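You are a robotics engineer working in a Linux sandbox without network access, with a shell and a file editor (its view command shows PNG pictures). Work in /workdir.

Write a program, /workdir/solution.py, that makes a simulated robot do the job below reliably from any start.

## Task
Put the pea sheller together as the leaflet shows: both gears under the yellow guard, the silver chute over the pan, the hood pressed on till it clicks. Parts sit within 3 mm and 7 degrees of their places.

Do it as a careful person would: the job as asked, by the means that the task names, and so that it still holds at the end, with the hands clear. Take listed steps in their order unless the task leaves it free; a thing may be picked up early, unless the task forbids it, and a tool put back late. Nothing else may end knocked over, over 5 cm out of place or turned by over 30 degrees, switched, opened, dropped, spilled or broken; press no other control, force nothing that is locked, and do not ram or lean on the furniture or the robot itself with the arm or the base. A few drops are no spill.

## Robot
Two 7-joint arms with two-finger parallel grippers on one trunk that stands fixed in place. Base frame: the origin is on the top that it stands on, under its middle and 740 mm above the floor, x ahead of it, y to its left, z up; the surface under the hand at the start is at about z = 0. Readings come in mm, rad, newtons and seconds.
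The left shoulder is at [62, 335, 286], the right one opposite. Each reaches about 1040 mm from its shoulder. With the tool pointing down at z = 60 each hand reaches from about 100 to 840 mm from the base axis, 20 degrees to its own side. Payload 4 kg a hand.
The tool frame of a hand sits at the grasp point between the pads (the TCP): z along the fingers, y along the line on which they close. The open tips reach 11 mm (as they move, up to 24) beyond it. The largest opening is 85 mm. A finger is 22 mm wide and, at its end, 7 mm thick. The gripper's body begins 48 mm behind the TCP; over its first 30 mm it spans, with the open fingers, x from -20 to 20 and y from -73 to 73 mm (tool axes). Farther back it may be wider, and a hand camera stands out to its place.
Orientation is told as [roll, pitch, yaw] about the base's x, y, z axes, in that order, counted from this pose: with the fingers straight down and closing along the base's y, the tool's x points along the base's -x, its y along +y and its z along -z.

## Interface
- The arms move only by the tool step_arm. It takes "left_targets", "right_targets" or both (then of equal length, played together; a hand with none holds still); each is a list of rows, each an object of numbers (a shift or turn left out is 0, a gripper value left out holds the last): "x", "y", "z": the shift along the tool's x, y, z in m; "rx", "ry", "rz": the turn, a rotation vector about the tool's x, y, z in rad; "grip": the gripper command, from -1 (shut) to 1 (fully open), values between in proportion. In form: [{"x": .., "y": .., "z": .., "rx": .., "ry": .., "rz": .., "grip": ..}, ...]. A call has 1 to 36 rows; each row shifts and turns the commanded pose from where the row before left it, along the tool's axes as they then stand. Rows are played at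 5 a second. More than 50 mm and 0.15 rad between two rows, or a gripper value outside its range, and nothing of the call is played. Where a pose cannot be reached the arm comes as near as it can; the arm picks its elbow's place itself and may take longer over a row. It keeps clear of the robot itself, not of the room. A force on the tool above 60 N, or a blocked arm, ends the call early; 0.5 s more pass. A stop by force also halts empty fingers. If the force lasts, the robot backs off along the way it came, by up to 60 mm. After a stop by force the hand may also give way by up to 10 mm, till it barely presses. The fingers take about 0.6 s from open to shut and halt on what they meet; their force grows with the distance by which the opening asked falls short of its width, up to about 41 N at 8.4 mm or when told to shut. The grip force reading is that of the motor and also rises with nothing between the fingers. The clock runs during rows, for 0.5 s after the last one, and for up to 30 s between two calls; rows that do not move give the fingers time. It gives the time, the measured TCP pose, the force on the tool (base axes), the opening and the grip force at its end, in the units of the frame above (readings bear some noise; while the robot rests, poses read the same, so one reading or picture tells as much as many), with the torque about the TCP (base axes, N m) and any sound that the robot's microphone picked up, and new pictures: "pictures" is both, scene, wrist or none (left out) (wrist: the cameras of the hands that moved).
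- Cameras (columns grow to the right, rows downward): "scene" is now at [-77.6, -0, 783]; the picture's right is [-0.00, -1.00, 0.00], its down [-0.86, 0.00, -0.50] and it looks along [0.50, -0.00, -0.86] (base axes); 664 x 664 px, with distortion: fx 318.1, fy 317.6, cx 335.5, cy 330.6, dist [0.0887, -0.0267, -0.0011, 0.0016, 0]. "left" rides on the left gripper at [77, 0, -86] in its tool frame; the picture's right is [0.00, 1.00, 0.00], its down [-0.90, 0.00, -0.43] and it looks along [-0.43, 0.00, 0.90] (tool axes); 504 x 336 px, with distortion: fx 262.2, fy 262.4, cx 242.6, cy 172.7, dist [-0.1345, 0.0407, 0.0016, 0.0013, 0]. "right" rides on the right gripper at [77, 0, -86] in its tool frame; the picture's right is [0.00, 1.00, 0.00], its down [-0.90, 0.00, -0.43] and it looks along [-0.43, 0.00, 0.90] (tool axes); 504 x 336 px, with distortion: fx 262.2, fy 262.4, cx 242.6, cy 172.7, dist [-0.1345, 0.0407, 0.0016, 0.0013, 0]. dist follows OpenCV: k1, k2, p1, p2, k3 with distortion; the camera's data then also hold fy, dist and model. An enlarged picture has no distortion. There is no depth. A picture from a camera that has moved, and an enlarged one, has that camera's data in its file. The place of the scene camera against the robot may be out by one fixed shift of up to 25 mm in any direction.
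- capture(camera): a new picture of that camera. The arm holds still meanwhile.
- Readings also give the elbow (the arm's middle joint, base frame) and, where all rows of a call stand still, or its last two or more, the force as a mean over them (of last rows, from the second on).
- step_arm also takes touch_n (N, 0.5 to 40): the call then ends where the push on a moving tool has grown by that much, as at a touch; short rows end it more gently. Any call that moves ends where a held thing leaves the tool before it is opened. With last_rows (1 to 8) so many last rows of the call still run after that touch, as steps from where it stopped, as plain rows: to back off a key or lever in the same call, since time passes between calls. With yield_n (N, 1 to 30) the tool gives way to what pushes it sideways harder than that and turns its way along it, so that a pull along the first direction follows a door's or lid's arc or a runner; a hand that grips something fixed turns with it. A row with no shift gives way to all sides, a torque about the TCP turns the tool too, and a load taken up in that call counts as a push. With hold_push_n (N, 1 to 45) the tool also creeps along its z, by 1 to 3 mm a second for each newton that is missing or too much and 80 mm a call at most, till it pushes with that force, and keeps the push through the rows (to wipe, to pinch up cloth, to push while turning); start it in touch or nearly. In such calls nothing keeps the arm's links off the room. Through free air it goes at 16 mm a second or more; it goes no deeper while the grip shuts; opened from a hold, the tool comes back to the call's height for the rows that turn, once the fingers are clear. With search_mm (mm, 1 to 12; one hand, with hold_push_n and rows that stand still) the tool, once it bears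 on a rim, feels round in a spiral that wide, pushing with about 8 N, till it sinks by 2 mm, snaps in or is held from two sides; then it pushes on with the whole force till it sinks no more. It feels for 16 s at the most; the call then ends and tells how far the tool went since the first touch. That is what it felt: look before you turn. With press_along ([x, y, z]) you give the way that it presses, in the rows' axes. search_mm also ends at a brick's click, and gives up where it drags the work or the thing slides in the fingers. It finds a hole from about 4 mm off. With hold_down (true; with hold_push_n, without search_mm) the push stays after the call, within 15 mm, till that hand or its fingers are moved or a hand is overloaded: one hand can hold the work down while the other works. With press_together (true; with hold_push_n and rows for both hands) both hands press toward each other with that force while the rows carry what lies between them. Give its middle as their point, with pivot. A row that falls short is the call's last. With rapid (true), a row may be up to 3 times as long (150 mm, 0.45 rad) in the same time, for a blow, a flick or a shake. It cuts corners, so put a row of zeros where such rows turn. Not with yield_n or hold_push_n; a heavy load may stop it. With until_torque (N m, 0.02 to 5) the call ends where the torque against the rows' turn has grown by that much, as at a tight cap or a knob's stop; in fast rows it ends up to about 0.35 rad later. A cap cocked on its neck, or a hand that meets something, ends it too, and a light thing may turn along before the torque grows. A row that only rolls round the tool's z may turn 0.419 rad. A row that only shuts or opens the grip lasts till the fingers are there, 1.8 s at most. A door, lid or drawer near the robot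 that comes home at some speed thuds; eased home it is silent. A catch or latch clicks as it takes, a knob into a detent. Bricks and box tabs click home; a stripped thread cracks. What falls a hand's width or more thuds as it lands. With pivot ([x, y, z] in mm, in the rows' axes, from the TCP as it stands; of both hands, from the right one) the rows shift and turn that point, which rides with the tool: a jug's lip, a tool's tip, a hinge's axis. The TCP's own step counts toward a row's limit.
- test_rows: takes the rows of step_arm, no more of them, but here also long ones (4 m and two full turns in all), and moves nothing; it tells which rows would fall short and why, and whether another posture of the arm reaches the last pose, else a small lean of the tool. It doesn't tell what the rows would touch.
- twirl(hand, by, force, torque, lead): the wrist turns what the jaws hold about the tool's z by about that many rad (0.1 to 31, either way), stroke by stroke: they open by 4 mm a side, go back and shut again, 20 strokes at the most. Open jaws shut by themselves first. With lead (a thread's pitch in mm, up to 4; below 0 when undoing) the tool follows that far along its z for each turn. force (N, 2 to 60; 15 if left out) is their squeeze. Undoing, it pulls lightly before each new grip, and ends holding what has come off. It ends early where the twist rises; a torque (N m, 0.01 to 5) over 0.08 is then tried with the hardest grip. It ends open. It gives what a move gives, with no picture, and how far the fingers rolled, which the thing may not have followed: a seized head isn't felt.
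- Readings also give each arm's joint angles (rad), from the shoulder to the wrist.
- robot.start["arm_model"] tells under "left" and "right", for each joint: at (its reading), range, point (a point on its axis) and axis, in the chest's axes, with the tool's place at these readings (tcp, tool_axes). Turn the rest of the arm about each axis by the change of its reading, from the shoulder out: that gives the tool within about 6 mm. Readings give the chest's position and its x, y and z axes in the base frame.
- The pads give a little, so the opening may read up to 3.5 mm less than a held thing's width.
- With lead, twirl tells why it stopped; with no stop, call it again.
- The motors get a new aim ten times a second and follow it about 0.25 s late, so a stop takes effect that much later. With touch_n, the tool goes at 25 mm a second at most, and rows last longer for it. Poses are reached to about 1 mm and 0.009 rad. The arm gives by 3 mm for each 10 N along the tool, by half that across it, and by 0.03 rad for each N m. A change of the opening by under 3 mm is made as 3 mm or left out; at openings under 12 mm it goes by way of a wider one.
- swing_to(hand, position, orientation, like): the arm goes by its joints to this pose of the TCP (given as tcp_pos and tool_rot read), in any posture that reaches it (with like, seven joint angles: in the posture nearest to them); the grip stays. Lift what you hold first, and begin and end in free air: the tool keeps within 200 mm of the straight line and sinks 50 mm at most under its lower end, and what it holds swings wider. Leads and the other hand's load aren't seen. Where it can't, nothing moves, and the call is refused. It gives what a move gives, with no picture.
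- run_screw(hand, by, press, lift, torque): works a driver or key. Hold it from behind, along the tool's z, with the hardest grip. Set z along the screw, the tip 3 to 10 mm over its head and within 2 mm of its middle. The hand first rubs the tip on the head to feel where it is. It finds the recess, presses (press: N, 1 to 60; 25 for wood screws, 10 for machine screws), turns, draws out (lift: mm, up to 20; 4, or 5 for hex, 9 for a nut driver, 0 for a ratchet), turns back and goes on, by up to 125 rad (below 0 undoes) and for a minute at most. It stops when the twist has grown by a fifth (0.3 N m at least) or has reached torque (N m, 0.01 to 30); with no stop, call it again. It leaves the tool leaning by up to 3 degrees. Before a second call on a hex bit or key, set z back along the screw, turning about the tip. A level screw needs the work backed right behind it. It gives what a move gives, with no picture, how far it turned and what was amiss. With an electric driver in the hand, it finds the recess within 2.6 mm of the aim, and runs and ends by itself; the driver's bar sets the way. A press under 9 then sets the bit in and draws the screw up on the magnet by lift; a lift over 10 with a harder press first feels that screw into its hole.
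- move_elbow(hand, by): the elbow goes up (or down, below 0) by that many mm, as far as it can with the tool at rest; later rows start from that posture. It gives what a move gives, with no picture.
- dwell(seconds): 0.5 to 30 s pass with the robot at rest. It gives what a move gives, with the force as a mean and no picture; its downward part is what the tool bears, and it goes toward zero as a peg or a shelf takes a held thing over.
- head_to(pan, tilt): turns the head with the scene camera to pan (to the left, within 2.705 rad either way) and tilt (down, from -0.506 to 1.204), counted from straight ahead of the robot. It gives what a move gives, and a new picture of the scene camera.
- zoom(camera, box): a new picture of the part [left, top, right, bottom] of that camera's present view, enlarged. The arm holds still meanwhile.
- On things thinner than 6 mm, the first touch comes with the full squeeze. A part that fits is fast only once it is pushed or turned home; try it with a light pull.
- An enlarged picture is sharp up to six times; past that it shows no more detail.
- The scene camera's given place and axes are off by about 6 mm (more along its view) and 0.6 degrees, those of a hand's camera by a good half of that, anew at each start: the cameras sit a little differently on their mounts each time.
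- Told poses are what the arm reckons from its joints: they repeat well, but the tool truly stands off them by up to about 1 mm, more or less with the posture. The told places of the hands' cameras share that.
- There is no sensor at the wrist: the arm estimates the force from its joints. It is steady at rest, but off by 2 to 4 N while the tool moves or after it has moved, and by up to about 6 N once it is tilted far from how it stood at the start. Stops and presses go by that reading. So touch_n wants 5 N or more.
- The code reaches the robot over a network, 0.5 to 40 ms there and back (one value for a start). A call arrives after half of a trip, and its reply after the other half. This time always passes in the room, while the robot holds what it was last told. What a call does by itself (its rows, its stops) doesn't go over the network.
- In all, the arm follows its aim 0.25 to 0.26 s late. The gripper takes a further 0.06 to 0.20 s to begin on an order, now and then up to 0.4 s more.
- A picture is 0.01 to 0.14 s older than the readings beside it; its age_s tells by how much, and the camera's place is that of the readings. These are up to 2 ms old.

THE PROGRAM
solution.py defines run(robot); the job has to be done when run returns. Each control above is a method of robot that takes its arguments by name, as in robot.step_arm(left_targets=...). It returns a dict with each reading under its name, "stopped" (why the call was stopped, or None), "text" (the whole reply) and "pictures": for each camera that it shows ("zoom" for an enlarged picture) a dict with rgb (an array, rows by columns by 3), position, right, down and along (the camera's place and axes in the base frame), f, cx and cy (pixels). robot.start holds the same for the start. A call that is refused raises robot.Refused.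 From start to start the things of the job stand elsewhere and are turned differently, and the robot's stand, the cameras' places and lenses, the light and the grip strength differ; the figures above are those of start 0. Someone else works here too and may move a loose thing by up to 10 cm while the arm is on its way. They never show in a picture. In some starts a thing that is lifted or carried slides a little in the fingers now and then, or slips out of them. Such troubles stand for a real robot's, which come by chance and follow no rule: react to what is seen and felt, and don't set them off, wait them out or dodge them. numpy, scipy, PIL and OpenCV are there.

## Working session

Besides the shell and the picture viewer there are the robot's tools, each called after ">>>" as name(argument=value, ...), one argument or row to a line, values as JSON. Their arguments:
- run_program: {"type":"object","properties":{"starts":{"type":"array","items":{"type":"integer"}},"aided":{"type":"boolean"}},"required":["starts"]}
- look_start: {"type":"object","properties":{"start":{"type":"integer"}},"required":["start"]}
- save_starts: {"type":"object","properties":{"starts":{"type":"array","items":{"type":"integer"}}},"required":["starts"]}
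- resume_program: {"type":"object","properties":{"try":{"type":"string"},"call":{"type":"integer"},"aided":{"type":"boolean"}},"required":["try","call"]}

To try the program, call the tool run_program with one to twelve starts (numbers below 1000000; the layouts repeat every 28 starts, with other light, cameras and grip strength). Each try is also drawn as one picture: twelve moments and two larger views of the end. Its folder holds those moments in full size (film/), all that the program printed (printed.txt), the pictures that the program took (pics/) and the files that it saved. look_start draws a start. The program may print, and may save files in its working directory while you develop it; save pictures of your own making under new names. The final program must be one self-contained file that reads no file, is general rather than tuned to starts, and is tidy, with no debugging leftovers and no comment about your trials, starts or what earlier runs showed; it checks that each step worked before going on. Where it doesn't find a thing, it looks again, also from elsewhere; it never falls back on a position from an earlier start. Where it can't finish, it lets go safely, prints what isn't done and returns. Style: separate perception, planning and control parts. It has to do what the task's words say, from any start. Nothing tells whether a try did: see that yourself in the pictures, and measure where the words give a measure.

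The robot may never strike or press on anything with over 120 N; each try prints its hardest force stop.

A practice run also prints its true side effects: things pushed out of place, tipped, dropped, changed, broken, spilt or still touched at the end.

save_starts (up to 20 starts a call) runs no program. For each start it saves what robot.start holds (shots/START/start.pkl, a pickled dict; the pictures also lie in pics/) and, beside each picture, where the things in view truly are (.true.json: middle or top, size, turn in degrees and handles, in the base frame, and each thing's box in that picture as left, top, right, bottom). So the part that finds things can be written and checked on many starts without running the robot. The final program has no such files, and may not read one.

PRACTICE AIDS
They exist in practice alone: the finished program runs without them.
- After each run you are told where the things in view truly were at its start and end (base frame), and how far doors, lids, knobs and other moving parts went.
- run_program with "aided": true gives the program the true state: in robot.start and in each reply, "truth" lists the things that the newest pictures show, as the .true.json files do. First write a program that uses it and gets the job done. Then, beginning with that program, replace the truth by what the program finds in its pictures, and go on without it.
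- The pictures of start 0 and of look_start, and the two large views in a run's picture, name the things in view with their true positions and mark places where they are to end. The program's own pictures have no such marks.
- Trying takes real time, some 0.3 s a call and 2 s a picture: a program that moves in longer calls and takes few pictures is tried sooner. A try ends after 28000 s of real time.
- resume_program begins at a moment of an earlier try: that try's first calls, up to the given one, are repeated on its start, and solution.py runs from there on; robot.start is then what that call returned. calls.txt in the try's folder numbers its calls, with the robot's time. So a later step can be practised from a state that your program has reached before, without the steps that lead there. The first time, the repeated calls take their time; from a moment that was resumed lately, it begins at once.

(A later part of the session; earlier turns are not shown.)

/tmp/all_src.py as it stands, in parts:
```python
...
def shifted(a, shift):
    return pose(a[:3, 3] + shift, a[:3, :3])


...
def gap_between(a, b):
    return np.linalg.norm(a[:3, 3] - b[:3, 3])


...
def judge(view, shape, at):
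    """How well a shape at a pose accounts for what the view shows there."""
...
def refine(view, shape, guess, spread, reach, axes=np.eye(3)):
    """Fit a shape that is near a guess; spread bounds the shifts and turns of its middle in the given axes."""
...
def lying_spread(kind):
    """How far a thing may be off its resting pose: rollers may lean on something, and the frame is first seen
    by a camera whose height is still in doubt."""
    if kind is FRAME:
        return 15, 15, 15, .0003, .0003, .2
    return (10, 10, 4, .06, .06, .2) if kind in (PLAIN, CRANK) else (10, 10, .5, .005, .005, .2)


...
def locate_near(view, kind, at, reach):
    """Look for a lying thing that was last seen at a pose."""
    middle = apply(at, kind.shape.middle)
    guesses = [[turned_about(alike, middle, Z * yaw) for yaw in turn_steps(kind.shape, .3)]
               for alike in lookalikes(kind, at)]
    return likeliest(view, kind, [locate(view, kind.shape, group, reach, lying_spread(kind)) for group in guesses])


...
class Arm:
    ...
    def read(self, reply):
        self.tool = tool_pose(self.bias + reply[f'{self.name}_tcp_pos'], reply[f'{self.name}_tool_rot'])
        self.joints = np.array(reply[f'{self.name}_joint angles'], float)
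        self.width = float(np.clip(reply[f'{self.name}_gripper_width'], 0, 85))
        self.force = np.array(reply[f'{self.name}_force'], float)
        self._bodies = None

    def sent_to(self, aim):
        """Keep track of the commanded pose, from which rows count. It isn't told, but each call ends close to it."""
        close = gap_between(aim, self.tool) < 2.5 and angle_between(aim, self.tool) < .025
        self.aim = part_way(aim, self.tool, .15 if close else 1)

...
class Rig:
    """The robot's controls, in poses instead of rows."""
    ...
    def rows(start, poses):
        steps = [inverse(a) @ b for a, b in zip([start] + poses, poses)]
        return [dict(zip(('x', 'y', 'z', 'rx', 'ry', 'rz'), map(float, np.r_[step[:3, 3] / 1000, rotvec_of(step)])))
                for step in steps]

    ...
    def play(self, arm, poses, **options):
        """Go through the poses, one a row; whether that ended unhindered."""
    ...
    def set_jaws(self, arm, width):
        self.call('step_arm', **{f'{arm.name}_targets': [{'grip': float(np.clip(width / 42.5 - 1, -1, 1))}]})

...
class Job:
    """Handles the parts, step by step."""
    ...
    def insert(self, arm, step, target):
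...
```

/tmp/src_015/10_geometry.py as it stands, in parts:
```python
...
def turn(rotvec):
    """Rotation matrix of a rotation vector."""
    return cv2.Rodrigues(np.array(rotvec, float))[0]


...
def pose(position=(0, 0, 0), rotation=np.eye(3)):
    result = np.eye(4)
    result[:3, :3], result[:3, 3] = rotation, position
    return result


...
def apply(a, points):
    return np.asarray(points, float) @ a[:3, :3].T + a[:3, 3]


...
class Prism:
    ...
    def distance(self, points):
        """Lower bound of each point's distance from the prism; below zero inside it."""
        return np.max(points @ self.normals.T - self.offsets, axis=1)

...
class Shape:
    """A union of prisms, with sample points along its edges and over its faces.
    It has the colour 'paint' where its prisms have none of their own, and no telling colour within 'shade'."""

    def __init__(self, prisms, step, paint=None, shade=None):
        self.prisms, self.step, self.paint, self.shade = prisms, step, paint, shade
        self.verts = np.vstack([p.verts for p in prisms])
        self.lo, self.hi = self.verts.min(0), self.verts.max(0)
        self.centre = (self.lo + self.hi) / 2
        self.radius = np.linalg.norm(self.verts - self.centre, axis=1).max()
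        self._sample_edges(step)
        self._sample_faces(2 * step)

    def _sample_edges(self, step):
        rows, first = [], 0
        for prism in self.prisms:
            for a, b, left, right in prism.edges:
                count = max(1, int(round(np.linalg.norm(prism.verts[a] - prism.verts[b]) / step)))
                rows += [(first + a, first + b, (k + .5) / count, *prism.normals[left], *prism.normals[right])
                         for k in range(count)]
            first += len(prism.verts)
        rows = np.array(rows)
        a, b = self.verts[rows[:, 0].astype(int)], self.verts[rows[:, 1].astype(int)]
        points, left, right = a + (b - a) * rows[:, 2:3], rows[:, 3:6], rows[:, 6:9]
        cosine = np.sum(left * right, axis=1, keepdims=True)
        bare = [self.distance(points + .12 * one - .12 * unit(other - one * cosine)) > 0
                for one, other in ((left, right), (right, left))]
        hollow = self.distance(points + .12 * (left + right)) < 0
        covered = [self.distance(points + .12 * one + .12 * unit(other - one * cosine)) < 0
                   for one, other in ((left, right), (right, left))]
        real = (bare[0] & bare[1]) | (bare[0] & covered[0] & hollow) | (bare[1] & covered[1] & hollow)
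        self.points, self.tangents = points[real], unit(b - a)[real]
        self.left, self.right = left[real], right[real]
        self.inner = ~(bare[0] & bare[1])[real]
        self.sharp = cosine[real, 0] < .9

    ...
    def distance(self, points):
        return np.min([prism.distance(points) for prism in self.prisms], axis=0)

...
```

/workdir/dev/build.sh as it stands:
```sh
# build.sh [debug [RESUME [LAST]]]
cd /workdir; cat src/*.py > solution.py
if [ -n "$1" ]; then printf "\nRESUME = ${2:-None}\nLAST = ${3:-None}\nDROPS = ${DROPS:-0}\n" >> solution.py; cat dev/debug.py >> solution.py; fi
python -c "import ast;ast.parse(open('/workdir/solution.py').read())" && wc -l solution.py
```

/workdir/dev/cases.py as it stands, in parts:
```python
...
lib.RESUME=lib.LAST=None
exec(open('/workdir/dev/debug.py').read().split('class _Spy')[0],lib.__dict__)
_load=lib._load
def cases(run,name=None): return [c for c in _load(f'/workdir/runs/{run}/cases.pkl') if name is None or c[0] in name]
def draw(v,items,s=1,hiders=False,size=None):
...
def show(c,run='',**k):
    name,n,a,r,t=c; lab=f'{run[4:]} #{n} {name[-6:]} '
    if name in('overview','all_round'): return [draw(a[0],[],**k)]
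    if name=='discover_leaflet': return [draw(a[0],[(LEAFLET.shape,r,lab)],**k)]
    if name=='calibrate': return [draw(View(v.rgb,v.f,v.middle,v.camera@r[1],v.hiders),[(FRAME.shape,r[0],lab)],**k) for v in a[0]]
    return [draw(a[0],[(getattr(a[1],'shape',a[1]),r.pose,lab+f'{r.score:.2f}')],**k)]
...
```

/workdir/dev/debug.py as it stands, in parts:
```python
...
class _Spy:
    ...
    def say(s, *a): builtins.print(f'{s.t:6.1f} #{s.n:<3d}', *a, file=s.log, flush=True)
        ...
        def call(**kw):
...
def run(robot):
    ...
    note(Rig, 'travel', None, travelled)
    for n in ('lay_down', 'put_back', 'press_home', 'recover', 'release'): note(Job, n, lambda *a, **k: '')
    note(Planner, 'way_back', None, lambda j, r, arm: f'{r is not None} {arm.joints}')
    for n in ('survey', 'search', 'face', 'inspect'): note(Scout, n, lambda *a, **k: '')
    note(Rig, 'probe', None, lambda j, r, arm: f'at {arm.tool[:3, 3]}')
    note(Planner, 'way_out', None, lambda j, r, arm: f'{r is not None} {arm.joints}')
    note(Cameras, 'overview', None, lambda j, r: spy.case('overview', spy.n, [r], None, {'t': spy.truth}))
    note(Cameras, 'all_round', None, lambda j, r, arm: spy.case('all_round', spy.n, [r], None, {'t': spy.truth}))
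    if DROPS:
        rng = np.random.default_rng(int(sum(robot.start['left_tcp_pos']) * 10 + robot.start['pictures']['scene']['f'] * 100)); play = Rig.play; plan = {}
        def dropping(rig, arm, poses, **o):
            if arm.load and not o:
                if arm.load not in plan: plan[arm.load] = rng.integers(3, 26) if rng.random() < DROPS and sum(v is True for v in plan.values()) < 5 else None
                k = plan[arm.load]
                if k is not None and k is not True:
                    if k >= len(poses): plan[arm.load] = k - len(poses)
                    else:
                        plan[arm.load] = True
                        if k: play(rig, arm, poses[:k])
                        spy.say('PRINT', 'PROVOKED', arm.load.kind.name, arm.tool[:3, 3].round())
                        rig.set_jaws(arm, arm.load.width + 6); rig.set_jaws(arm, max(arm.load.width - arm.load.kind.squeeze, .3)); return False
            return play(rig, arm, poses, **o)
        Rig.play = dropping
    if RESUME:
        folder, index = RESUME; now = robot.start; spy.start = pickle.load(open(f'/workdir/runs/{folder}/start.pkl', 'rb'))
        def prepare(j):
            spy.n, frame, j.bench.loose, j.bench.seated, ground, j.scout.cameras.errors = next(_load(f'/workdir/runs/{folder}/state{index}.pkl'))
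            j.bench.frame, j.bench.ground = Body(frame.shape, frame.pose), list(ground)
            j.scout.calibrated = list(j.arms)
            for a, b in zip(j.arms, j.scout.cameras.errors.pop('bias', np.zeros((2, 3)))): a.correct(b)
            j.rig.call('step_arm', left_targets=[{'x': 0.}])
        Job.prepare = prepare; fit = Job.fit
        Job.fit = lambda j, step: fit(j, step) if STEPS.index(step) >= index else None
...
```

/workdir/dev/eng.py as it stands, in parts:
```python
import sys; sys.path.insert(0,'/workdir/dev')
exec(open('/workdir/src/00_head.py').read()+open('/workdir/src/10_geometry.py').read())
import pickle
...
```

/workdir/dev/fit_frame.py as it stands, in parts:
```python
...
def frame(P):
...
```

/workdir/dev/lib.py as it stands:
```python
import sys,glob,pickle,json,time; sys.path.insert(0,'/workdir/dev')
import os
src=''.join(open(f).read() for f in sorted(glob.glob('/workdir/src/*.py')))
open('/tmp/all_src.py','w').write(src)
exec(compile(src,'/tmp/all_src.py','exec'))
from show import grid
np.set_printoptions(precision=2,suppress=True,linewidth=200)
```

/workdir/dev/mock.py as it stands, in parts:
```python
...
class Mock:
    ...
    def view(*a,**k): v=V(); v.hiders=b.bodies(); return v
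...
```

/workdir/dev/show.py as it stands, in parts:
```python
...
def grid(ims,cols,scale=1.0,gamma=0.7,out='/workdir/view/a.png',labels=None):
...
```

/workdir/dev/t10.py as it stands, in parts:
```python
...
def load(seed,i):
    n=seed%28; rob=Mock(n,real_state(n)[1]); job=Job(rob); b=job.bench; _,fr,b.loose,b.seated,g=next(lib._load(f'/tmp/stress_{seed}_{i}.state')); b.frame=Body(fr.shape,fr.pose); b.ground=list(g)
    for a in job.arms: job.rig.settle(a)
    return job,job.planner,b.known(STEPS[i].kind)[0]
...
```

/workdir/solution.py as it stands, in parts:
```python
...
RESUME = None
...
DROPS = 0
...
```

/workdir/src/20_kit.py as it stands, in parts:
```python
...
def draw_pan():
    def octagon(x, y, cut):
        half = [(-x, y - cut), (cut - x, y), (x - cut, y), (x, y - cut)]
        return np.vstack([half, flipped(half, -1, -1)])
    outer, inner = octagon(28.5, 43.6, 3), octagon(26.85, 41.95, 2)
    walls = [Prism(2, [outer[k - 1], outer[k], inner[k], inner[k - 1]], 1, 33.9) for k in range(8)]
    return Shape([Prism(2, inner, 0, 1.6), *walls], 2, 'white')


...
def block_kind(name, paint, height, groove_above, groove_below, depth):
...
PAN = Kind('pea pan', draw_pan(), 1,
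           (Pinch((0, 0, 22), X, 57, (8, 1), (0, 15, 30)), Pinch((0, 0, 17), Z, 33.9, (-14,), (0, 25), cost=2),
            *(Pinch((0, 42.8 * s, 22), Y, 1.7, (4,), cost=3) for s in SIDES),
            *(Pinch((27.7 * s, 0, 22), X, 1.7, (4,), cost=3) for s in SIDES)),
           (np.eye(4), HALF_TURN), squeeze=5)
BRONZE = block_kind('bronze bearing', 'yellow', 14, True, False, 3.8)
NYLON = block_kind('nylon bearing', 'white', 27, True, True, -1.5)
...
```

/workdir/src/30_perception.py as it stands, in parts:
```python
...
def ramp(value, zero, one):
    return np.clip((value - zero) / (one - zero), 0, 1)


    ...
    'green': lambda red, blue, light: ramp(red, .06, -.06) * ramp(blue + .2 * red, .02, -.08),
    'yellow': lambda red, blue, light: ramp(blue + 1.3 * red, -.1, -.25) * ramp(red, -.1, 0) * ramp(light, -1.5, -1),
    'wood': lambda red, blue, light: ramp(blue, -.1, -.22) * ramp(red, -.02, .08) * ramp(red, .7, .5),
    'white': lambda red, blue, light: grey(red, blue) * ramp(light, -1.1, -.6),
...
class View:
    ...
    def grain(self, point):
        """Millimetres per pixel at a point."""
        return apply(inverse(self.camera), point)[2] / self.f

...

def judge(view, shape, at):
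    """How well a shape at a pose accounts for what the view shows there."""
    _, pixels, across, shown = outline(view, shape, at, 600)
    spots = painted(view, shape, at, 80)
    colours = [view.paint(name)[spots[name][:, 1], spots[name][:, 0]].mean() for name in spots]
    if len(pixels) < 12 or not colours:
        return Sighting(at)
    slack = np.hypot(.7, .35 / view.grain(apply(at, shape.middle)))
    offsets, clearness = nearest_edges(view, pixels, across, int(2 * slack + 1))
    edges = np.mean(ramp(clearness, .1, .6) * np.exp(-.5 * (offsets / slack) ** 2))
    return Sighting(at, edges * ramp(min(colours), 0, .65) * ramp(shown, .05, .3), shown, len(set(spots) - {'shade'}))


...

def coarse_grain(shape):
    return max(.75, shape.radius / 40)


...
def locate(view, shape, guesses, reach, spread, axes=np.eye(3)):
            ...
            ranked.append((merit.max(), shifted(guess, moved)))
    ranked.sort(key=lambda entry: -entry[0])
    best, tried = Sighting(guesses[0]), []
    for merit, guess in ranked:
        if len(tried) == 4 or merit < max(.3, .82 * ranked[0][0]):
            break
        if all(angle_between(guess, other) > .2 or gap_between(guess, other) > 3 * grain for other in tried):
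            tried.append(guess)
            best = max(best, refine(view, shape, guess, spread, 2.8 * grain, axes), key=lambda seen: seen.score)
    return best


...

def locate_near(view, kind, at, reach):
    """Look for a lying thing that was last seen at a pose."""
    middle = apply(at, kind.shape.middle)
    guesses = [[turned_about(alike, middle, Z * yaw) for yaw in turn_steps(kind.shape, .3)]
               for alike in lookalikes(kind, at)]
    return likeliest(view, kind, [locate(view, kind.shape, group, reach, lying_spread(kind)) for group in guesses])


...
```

```bash
cd /workdir; cat dev/rerun.py; cat > dev/t14.py <<'E'
from cases import *
import lib
# all close-up cases of the pan: score of the best upright, upside-down and other hypotheses
out=[]
for run in sorted(glob.glob('/workdir/runs/01[4-6]_*')):
    run=os.path.basename(run)
    for name,n,a,r,t in cases(run,['locate_near']):
        if a[1] is not PAN: continue
        v=a[0]; T=[x for x in t['t'] if x['name']=='pea pan']
        if not T or r.score<.4: continue
        near=locate_near(v,PAN,r.pose,20); c=apply(near.pose,PAN.shape.centre); flips=[near.pose@pose(PAN.shape.centre,turn(Y*np.pi))@pose(-PAN.shape.centre)]
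        f=refine(v,PAN.shape,flips[0],lying_spread(PAN),2)
        out.append(f"{run[4:]}#{n} t{T[0]['tilt']}/{np.degrees(np.arccos(np.clip(near.pose[2,2],-1,1))):.0f} {r.score:.2f}>{near.score:.2f}|{f.score:.2f}")
print('; '.join(o.replace('start','') for o in out))
E
python - <<'E'
import sys; sys.path.insert(0,'dev'); from ed import *
sub('10_geometry.py','''    It has the colour 'paint' where its prisms have none of their own, and no telling colour within 'shade'."""

    def __init__(self, prisms, step, paint=None, shade=None):
        self.prisms, self.step, self.paint, self.shade = prisms, step, paint, shade
''','''    It has the colour 'paint' where its prisms have none of their own, and no telling colour within 'shade'.
    If it is 'filleted', its hollow edges don't show."""

    def __init__(self, prisms, step, paint=None, shade=None, filleted=False):
        self.prisms, self.step, self.paint, self.shade, self.filleted = prisms, step, paint, shade, filleted
''',"""        hollow = self.distance(points + .12 * (left + right)) < 0
""","""        hollow = (self.distance(points + .12 * (left + right)) < 0) & (not self.filleted)
""")
sub('20_kit.py',"*walls], 2, 'white')","*walls], 2, 'white', filleted=True)")
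E
cd dev; time python t14.py
```

```text
import sys; sys.path.insert(0,'/workdir/dev')
from stats import *
name=sys.argv[1]; D=collections.defaultdict(list); t0=time.time()
for run,c in load_all(sys.argv[2],[name]):
    k=c[2][1]
    if k is FRAME: continue
    a=list(c[2])
    if name=='locate_seated' and k is HOOD: a[2]=shifted(a[2],3.5*Z)
    r=getattr(lib,name)(*a); t=truth_of(c,k,r.pose)
    if t is None: continue
    e=bcentre(k,r.pose)-t['centre']; tilt=np.degrees(np.arccos(np.clip(r.pose[2,2],-1,1))); dt=min(abs(tilt-t['tilt']),abs(180-tilt-t['tilt'])) if k not in(PLAIN,CRANK) else 0
    if name=='locate_seated': e=apply(r.pose,k.shape.middle)-apply(a[2],k.shape.middle)
    D[k.name].append((r.score,np.hypot(*e[:2]),e[2],dt))
    if np.hypot(*e[:2])>2.8 or abs(e[2])>2.5 or dt>3.5 or r.score<.55: print('  ',run[4:],c[1],k.name,'%.2f (was %.2f)'%(r.score,c[3].score),e,'tilt %.1f/%d'%(tilt,t['tilt']),'shown %.2f'%r.shown)
for k,v in D.items(): v=np.array(v); print(name,k,len(v),'score',np.percentile(v[:,0],[0,20,50]),'xy',np.nanpercentile(v[:,1],[50,90]),'z',np.nanpercentile(v[:,2],[10,50,90]),'tilt',np.nanpercentile(v[:,3],[50,90]))
print(time.time()-t0)
10#45 t0/0 0.91>0.98|0.89; 11#45 t0/0 0.73>0.98|0.91; 12#45 t0/0 0.84>0.93|0.86; 12#62 t0/0 0.55>0.96|0.86; 12#66 t0/180 0.84>0.85|0.94; 12#70 t0/0 0.84>0.97|0.88; 15#44 t0/0 0.83>0.58|0.60; 20#45 t0/0 0.61>0.97|0.92; 22#45 t0/0 0.86>0.94|0.87; 22#60 t0/0 0.87>0.93|0.86; 23#45 t0/0 0.95>0.98|0.90; 4#77 t0/0 0.61>0.90|0.80; 6#44 t0/0 0.67>0.96|0.87; 7#73 t0/0 0.83>0.54|0.55; 24#45 t0/0 0.92>0.96|0.81; 26#44 t0/0 0.64>0.66|0.58; 27#44 t0/0 0.60>0.78|0.91; 60#45 t0/0 0.62>0.51|0.54; 62#45 t0/0 0.68>0.96|0.89; 62#60 t0/0 0.68>0.96|0.89; 63#45 t0/0 0.63>0.74|0.76; 65#44 t0/0 0.52>0.99|0.97; 68#44 t0/0 0.77>0.52|0.54; 71#45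 t0/0 0.60>0.89|0.81; 71#62 t0/0 0.79>0.54|0.57; 73#45 t0/0 0.86>0.93|0.79; 76#74 t0/0 0.76>0.79|0.80; 78#45 t0/0 0.87>0.64|0.58; 27#44 t0/0 0.67>0.94|0.91; 28#45 t0/0 0.65>0.97|0.87; 30#44 t0/0 0.71>0.75|0.79; 31#44 t0/0 0.69>0.96|0.88; 33#46 t0/0 0.83>0.97|0.90; 36#45 t0/0 0.92>0.67|0.87; 41#45 t0/0 0.56>0.77|0.76; 41#64 t90/90 0.54>0.61|0.69; 41#70 t90/90 0.50>0.53|0.53; 41#76 t90/90 0.52>0.60|0.69; 41#82 t90/90 0.43>0.51|0.49; 41#87 t90/90 0.66>0.69|0.79; 41#91 t90/90 0.65>0.70|0.67; 41#117 t0/0 0.68>0.97|0.89; 42#44 t0/0 0.59>0.50|0.53; 53#44 t0/0 0.85>0.71|0.66; 60#45 t0/0 0.61>0.91|0.85; 68#44 t0/0 0.77>0.51|0.55; 78#45 t0/0 0.62>0.93|0.85
real	0m14.090s
user	0m12.028s
sys	0m1.571s
```

```bash
cd /workdir/dev; cat > t15.py <<'E'
from cases import *
ims=[]
for run,m in (('014_start15',44),('015_start60',45),('015_start68',44),('016_start42',44),('016_start36',45),('014_start12',66)):
    for name,n,a,r,t in cases(run,['locate_near']):
        if n==m and a[1] is PAN:
            v=a[0]; s=locate_near(v,PAN,r.pose,20); f=refine(v,PAN.shape,r.pose,lying_spread(PAN),1); print(run,r.score,s.score,f.score,judge(v,PAN.shape,r.pose).score,(s.pose-r.pose)[:3,3])
            ims.append(draw(v,[(PAN.shape,s.pose,f'{s.score:.2f}')],size=520))
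grid(ims,3,1,gamma=1)
E
python t15.py
```

```text
014_start15 0.8336228162505616 0.579949863919005 0.917417751147265 0.8944542764436971 [-1.78  0.21  0.  ]
015_start60 0.6235920970948442 0.5128313468425434 0.644923028336794 0.6363364821620305 [0.41 1.33 0.  ]
015_start68 0.7708484198678944 0.5168105443854132 0.878760509232086 0.8681994361014055 [-2.2  0.6 -0. ]
016_start42 0.5882560312884 0.4997562503232392 0.6603112459838432 0.6592968698408986 [-1.78  3.26 -0.  ]
016_start36 0.9230621754217337 0.6702135388802217 0.9457032266096108 0.9277489732983499 [-0.65 -0.31  0.  ]
014_start12 0.8418979043425616 0.8474898391282202 0.8355040969048553 0.811003979846779 [-0.03  0.05  0.  ]
```

View /workdir/view/a.png

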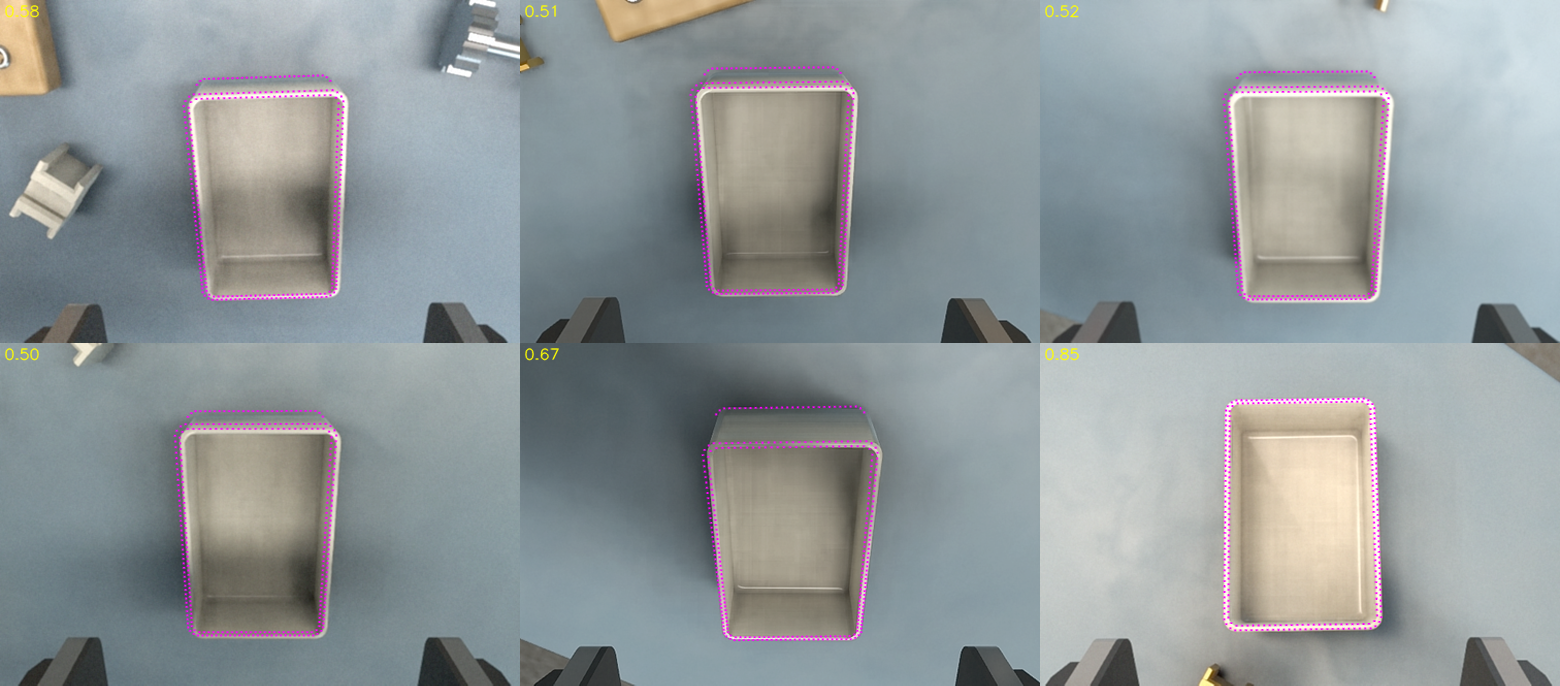

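```bash
cd /workdir; python - <<'E'
import sys; sys.path.insert(0,'dev'); from ed import *
sub('30_perception.py',"""            best = max(best, refine(view, shape, guess, spread, 2.8 * grain, axes), key=lambda seen: seen.score)
    return best
""","""            best = max(best, refine(view, shape, guess, spread, 2.8 * grain, axes), key=score_of)
    return polished(view, shape, best, spread, axes) if view.grain(middle) < .6 else best
""","""def coarse_grain(shape):""",'''def polished(view, shape, seen, spread, axes):
    """A middling sighting, or a better one next to it: the two edges of a thin wall are easily mistaken."""
    for _ in range(2):
        if not .4 < seen.score < .85:
            break
        hops = np.array(list(itertools.product((-1, 0, 1), repeat=2))) * np.minimum(spread[:2], 1.6) @ axes.T[:2]
        better = max((refine(view, shape, shifted(seen.pose, hop), spread, 1.2, axes) for hop in hops), key=score_of)
        if better.score < seen.score + .04:
            break
        seen = better
    return seen


def coarse_grain(shape):''',"""def judge(view, shape, at):""","""def score_of(seen):
    return seen.score


def judge(view, shape, at):""")
E
cd dev; export OMP_NUM_THREADS=1 OPENBLAS_NUM_THREADS=1; (time python t14.py) 2>&1 | head -3 & python rerun.py locate_near '016*' | tail -25; wait
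```

```text
10#45 t0/0 0.91>0.98|0.89; 11#45 t0/0 0.73>0.98|0.91; 12#45 t0/0 0.84>0.93|0.86; 12#62 t0/0 0.55>0.96|0.86; 12#66 t0/180 0.84>0.85|0.94; 12#70 t0/0 0.84>0.97|0.88; 15#44 t0/0 0.83>0.92|0.82; 20#45 t0/0 0.61>0.97|0.92; 22#45 t0/0 0.86>0.94|0.87; 22#60 t0/0 0.87>0.93|0.86; 23#45 t0/0 0.95>0.98|0.90; 4#77 t0/0 0.61>0.90|0.80; 6#44 t0/0 0.67>0.96|0.87; 7#73 t0/0 0.83>0.93|0.87; 24#45 t0/0 0.92>0.96|0.81; 26#44 t0/0 0.64>0.90|0.80; 27#44 t0/0 0.60>0.97|0.91; 60#45 t0/0 0.62>0.92|0.85; 62#45 t0/0 0.68>0.96|0.89; 62#60 t0/0 0.68>0.96|0.89; 63#45 t0/0 0.63>0.96|0.91; 65#44 t0/0 0.52>0.99|0.97; 68#44 t0/0 0.77>0.87|0.78; 71#45 t0/0 0.60>0.89|0.81; 71#62 t0/0 0.79>0.89|0.81; 73#45 t0/0 0.86>0.93|0.79; 76#74 t0/0 0.76>0.95|0.88; 78#45 t0/0 0.87>0.91|0.83; 27#44 t0/0 0.67>0.94|0.91; 28#45 t0/0 0.65>0.97|0.87; 30#44 t0/0 0.71>0.97|0.87; 31#44 t0/0 0.69>0.96|0.88; 33#46 t0/0 0.83>0.97|0.90; 36#45 t0/0 0.92>0.94|0.80; 41#45 t0/0 0.56>0.94|0.86; 41#64 t90/90 0.54>0.65|0.81; 41#70 t90/90 0.50>0.64|0.53; 41#76 t90/90 0.52>0.64|0.81; 41#82 t90/90 0.43>0.64|0.55; 41#87 t90/90 0.66>0.69|0.79; 41#91 t90/90 0.65>0.70|0.67; 41#117 t0/0 0.68>0.97|0.89; 42#44 t0/0 0.59>0.91|0.84; 53#44 t0/0 0.85>0.96|0.90; 60#45 t0/0 0.61>0.91|0.85; 68#44 t0/0 0.77>0.87|0.78; 78#45 t0/0 0.62>0.93|0.85

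real	0m20.392s
   start53 174 bronze bearing 0.00 (was 0.35) [  18.78 -101.9   -68.2 ] tilt 0.0/0 shown 0.00
   start53 201 bronze bearing 0.00 (was 0.22) [  66.99 -112.28  -65.76] tilt 90.0/0 shown 0.00
   start53 227 bronze bearing 0.00 (was 0.21) [  68.17 -112.28  -65.76] tilt 90.0/0 shown 0.00
   start53 279 bronze bearing 0.00 (was 0.43) [  18.35 -114.3   -60.87] tilt 90.0/0 shown 0.00
   start53 280 pressure block 0.00 (was 0.00) [ 1.42  1.04 -0.05] tilt 0.0/0 shown 0.00
   start53 280 nylon bearing 0.00 (was 0.00) [0.69 0.87 0.5 ] tilt 0.0/0 shown 0.00
   start53 303 bronze bearing 0.18 (was 0.53) [  27.7  -114.71  -65.76] tilt 90.0/0 shown 0.67
   start53 328 bronze bearing 0.00 (was 0.56) [  21.33 -114.74  -65.76] tilt 90.0/0 shown 0.00
   start53 329 pressure block 0.00 (was 0.00) [ 1.42  1.04 -0.05] tilt 0.0/0 shown 0.00
   start53 353 bronze bearing 0.00 (was 0.55) [  27.28 -114.52  -65.76] tilt 90.0/0 shown 0.00
   start53 363 bronze bearing 0.00 (was 0.53) [  27.73 -114.66  -65.76] tilt 90.0/0 shown 0.00
   start53 373 bronze bearing 0.00 (was 0.54) [  27.99 -114.69  -65.76] tilt 90.0/0 shown 0.00
   start78 243 gear guard 0.49 (was 0.87) [-0.77 -0.01 -0.65] tilt 0.0/0 shown 1.00
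locate_near pea pan 19 score [0.64 0.68 0.93] xy [0.81 2.36] z [-0.4  -0.05 -0.05] tilt [0. 0.]
locate_near bronze bearing 49 score [0.   0.08 0.92] xy [  1.02 117.77] z [-65.76   0.     0.  ] tilt [ 0. 90.]
locate_near crank roller 17 score [0.61 0.68 0.77] xy [0.81 2.  ] z [-0.15 -0.15 -0.15] tilt [0. 0.]
locate_near nylon bearing 26 score [0.   0.86 0.89] xy [0.88 1.86] z [0.5 0.5 0.5] tilt [0. 0.]
locate_near plain roller 12 score [0.74 0.79 0.81] xy [1.22 1.99] z [-0.1 -0.1 -0.1] tilt [0. 0.]
locate_near pressure block 25 score [0.   0.87 0.9 ] xy [1.02 1.76] z [-0.05 -0.05 -0.05] tilt [0. 0.]
locate_near hull chute 10 score [0.87 0.89 0.9 ] xy [1.05 1.46] z [-0.25 -0.25 -0.25] tilt [0. 0.]
locate_near feed chute 12 score [0.74 0.8  0.83] xy [1.1  1.82] z [-0.2 -0.2 -0.2] tilt [0. 0.]
locate_near gear guard 13 score [0.49 0.89 0.93] xy [0.95 1.6 ] z [-0.65 -0.65 -0.65] tilt [0. 0.]
locate_near hood 14 score [0.63 0.7  0.76] xy [1.65 3.3 ] z [-1.9 -0.5 -0.5] tilt [0.   0.58]
locate_near roller rest 1 score [0.75 0.75 0.75] xy [1.44 1.44] z [-0.5 -0.5 -0.5] tilt [0. 0.]
43.89865446090698
```

```bash
cd /workdir; python - <<'E'
import sys; sys.path.insert(0,'dev'); from ed import *
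sub('30_perception.py',"""    'yellow': lambda red, blue, light: ramp(blue + 1.3 * red, -.1, -.25) * ramp(red, -.1, 0) * ramp(light, -1.5, -1),
""","""    'yellow': lambda red, blue, light: ramp(blue, -.12, -.3) * ramp(np.abs(red - .33), .45, .3) * ramp(light, -1.5, -1),
    'bronze': lambda red, blue, light: ramp(blue + 1.3 * red, -.1, -.25) * ramp(red, -.1, 0) * ramp(light, -1.5, -1),
""")
sub('20_kit.py',"block_kind('bronze bearing', 'yellow'","block_kind('bronze bearing', 'bronze'")
s=open('/workdir/dev/debug.py').read()
a=s.index("    if DROPS:"); b=s.index("    if RESUME:\n")
s=s[:a]+'''    if DROPS:
        # DROPS = (chance, most, radius about the frame, earliest steps to choose from)
        rng = np.random.default_rng(int(sum(robot.start['left_tcp_pos']) * 10 + robot.start['pictures']['scene']['f'] * 100)); play = Rig.play; plan = {}; jobs = []; init = Job.__init__
        Job.__init__ = lambda j, r: (init(j, r), jobs.append(j))[0]; first = rng.choice(DROPS[3])
        def dropping(rig, arm, poses, **o):
            b = jobs[0].bench
            if arm.load and not o and arm.load not in plan and len(b.seated) >= first and gap_between(poses[-1], arm.aim) > 60 and sum(plan.values()) < DROPS[1]:
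                near = [k for k, p in enumerate(poses[:33]) if np.linalg.norm((p - b.frame.pose)[:2, 3]) < DROPS[2]]
                plan[arm.load] = bool(near) and rng.random() < DROPS[0]
                if plan[arm.load]:
                    k = max(0, rng.choice(near) - 1); rows = rig.rows(arm.aim, poses[:k + 3]); rows[k]['grip'] = min(1., (arm.load.width + 8) / 42.5 - 1)
                    rig.call('step_arm', **{arm.name + '_targets': rows}); arm.sent_to(poses[:k + 3][-1])
                    spy.say('PRINT', 'PROVOKED', arm.load.kind.name[:6], (poses[k] - b.frame.pose)[:3, 3].round())
                    rig.set_jaws(arm, max(arm.load.width - arm.load.kind.squeeze, .3)); return False
            return play(rig, arm, poses, **o)
        Rig.play = dropping
'''+s[b:]
open('/workdir/dev/debug.py','w').write(s)
E
cat dev/benchall.sh; timeout 560 sh dev/benchall.sh 2>&1 | tail -30 | cut -c1-200
```

```text
cd /workdir/dev; export OMP_NUM_THREADS=1 OPENBLAS_NUM_THREADS=1; (python bench.py "(${1:-R})[0::2]" > /tmp/a.txt 2>&1 & python bench.py "(${1:-R})[1::2]" > /tmp/b.txt 2>&1; wait); cat /tmp/a.txt /tmp/b.txt | sort | awk 'NF>2{print} {t+=$2} END{print NR, t/NR}'
015_start76 14s MISS pressure block[[276, 334], [109, 35]]
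016_start42 23s MISS pressure block[[116, 10], [348, 73]]
016_start53 21s OFF plain roller 14 at [ 543. -105.]
50 16.08
```

```bash
cd /workdir; DROPS="(.7,4,85,[1,1,2,3,4,5,6,7,9,10,11,12])" sh dev/build.sh debug; grep -n "^DROPS" solution.py
```

```text
2613 solution.py
2455:DROPS = (.7,4,85,[1,1,2,3,4,5,6,7,9,10,11,12])
```

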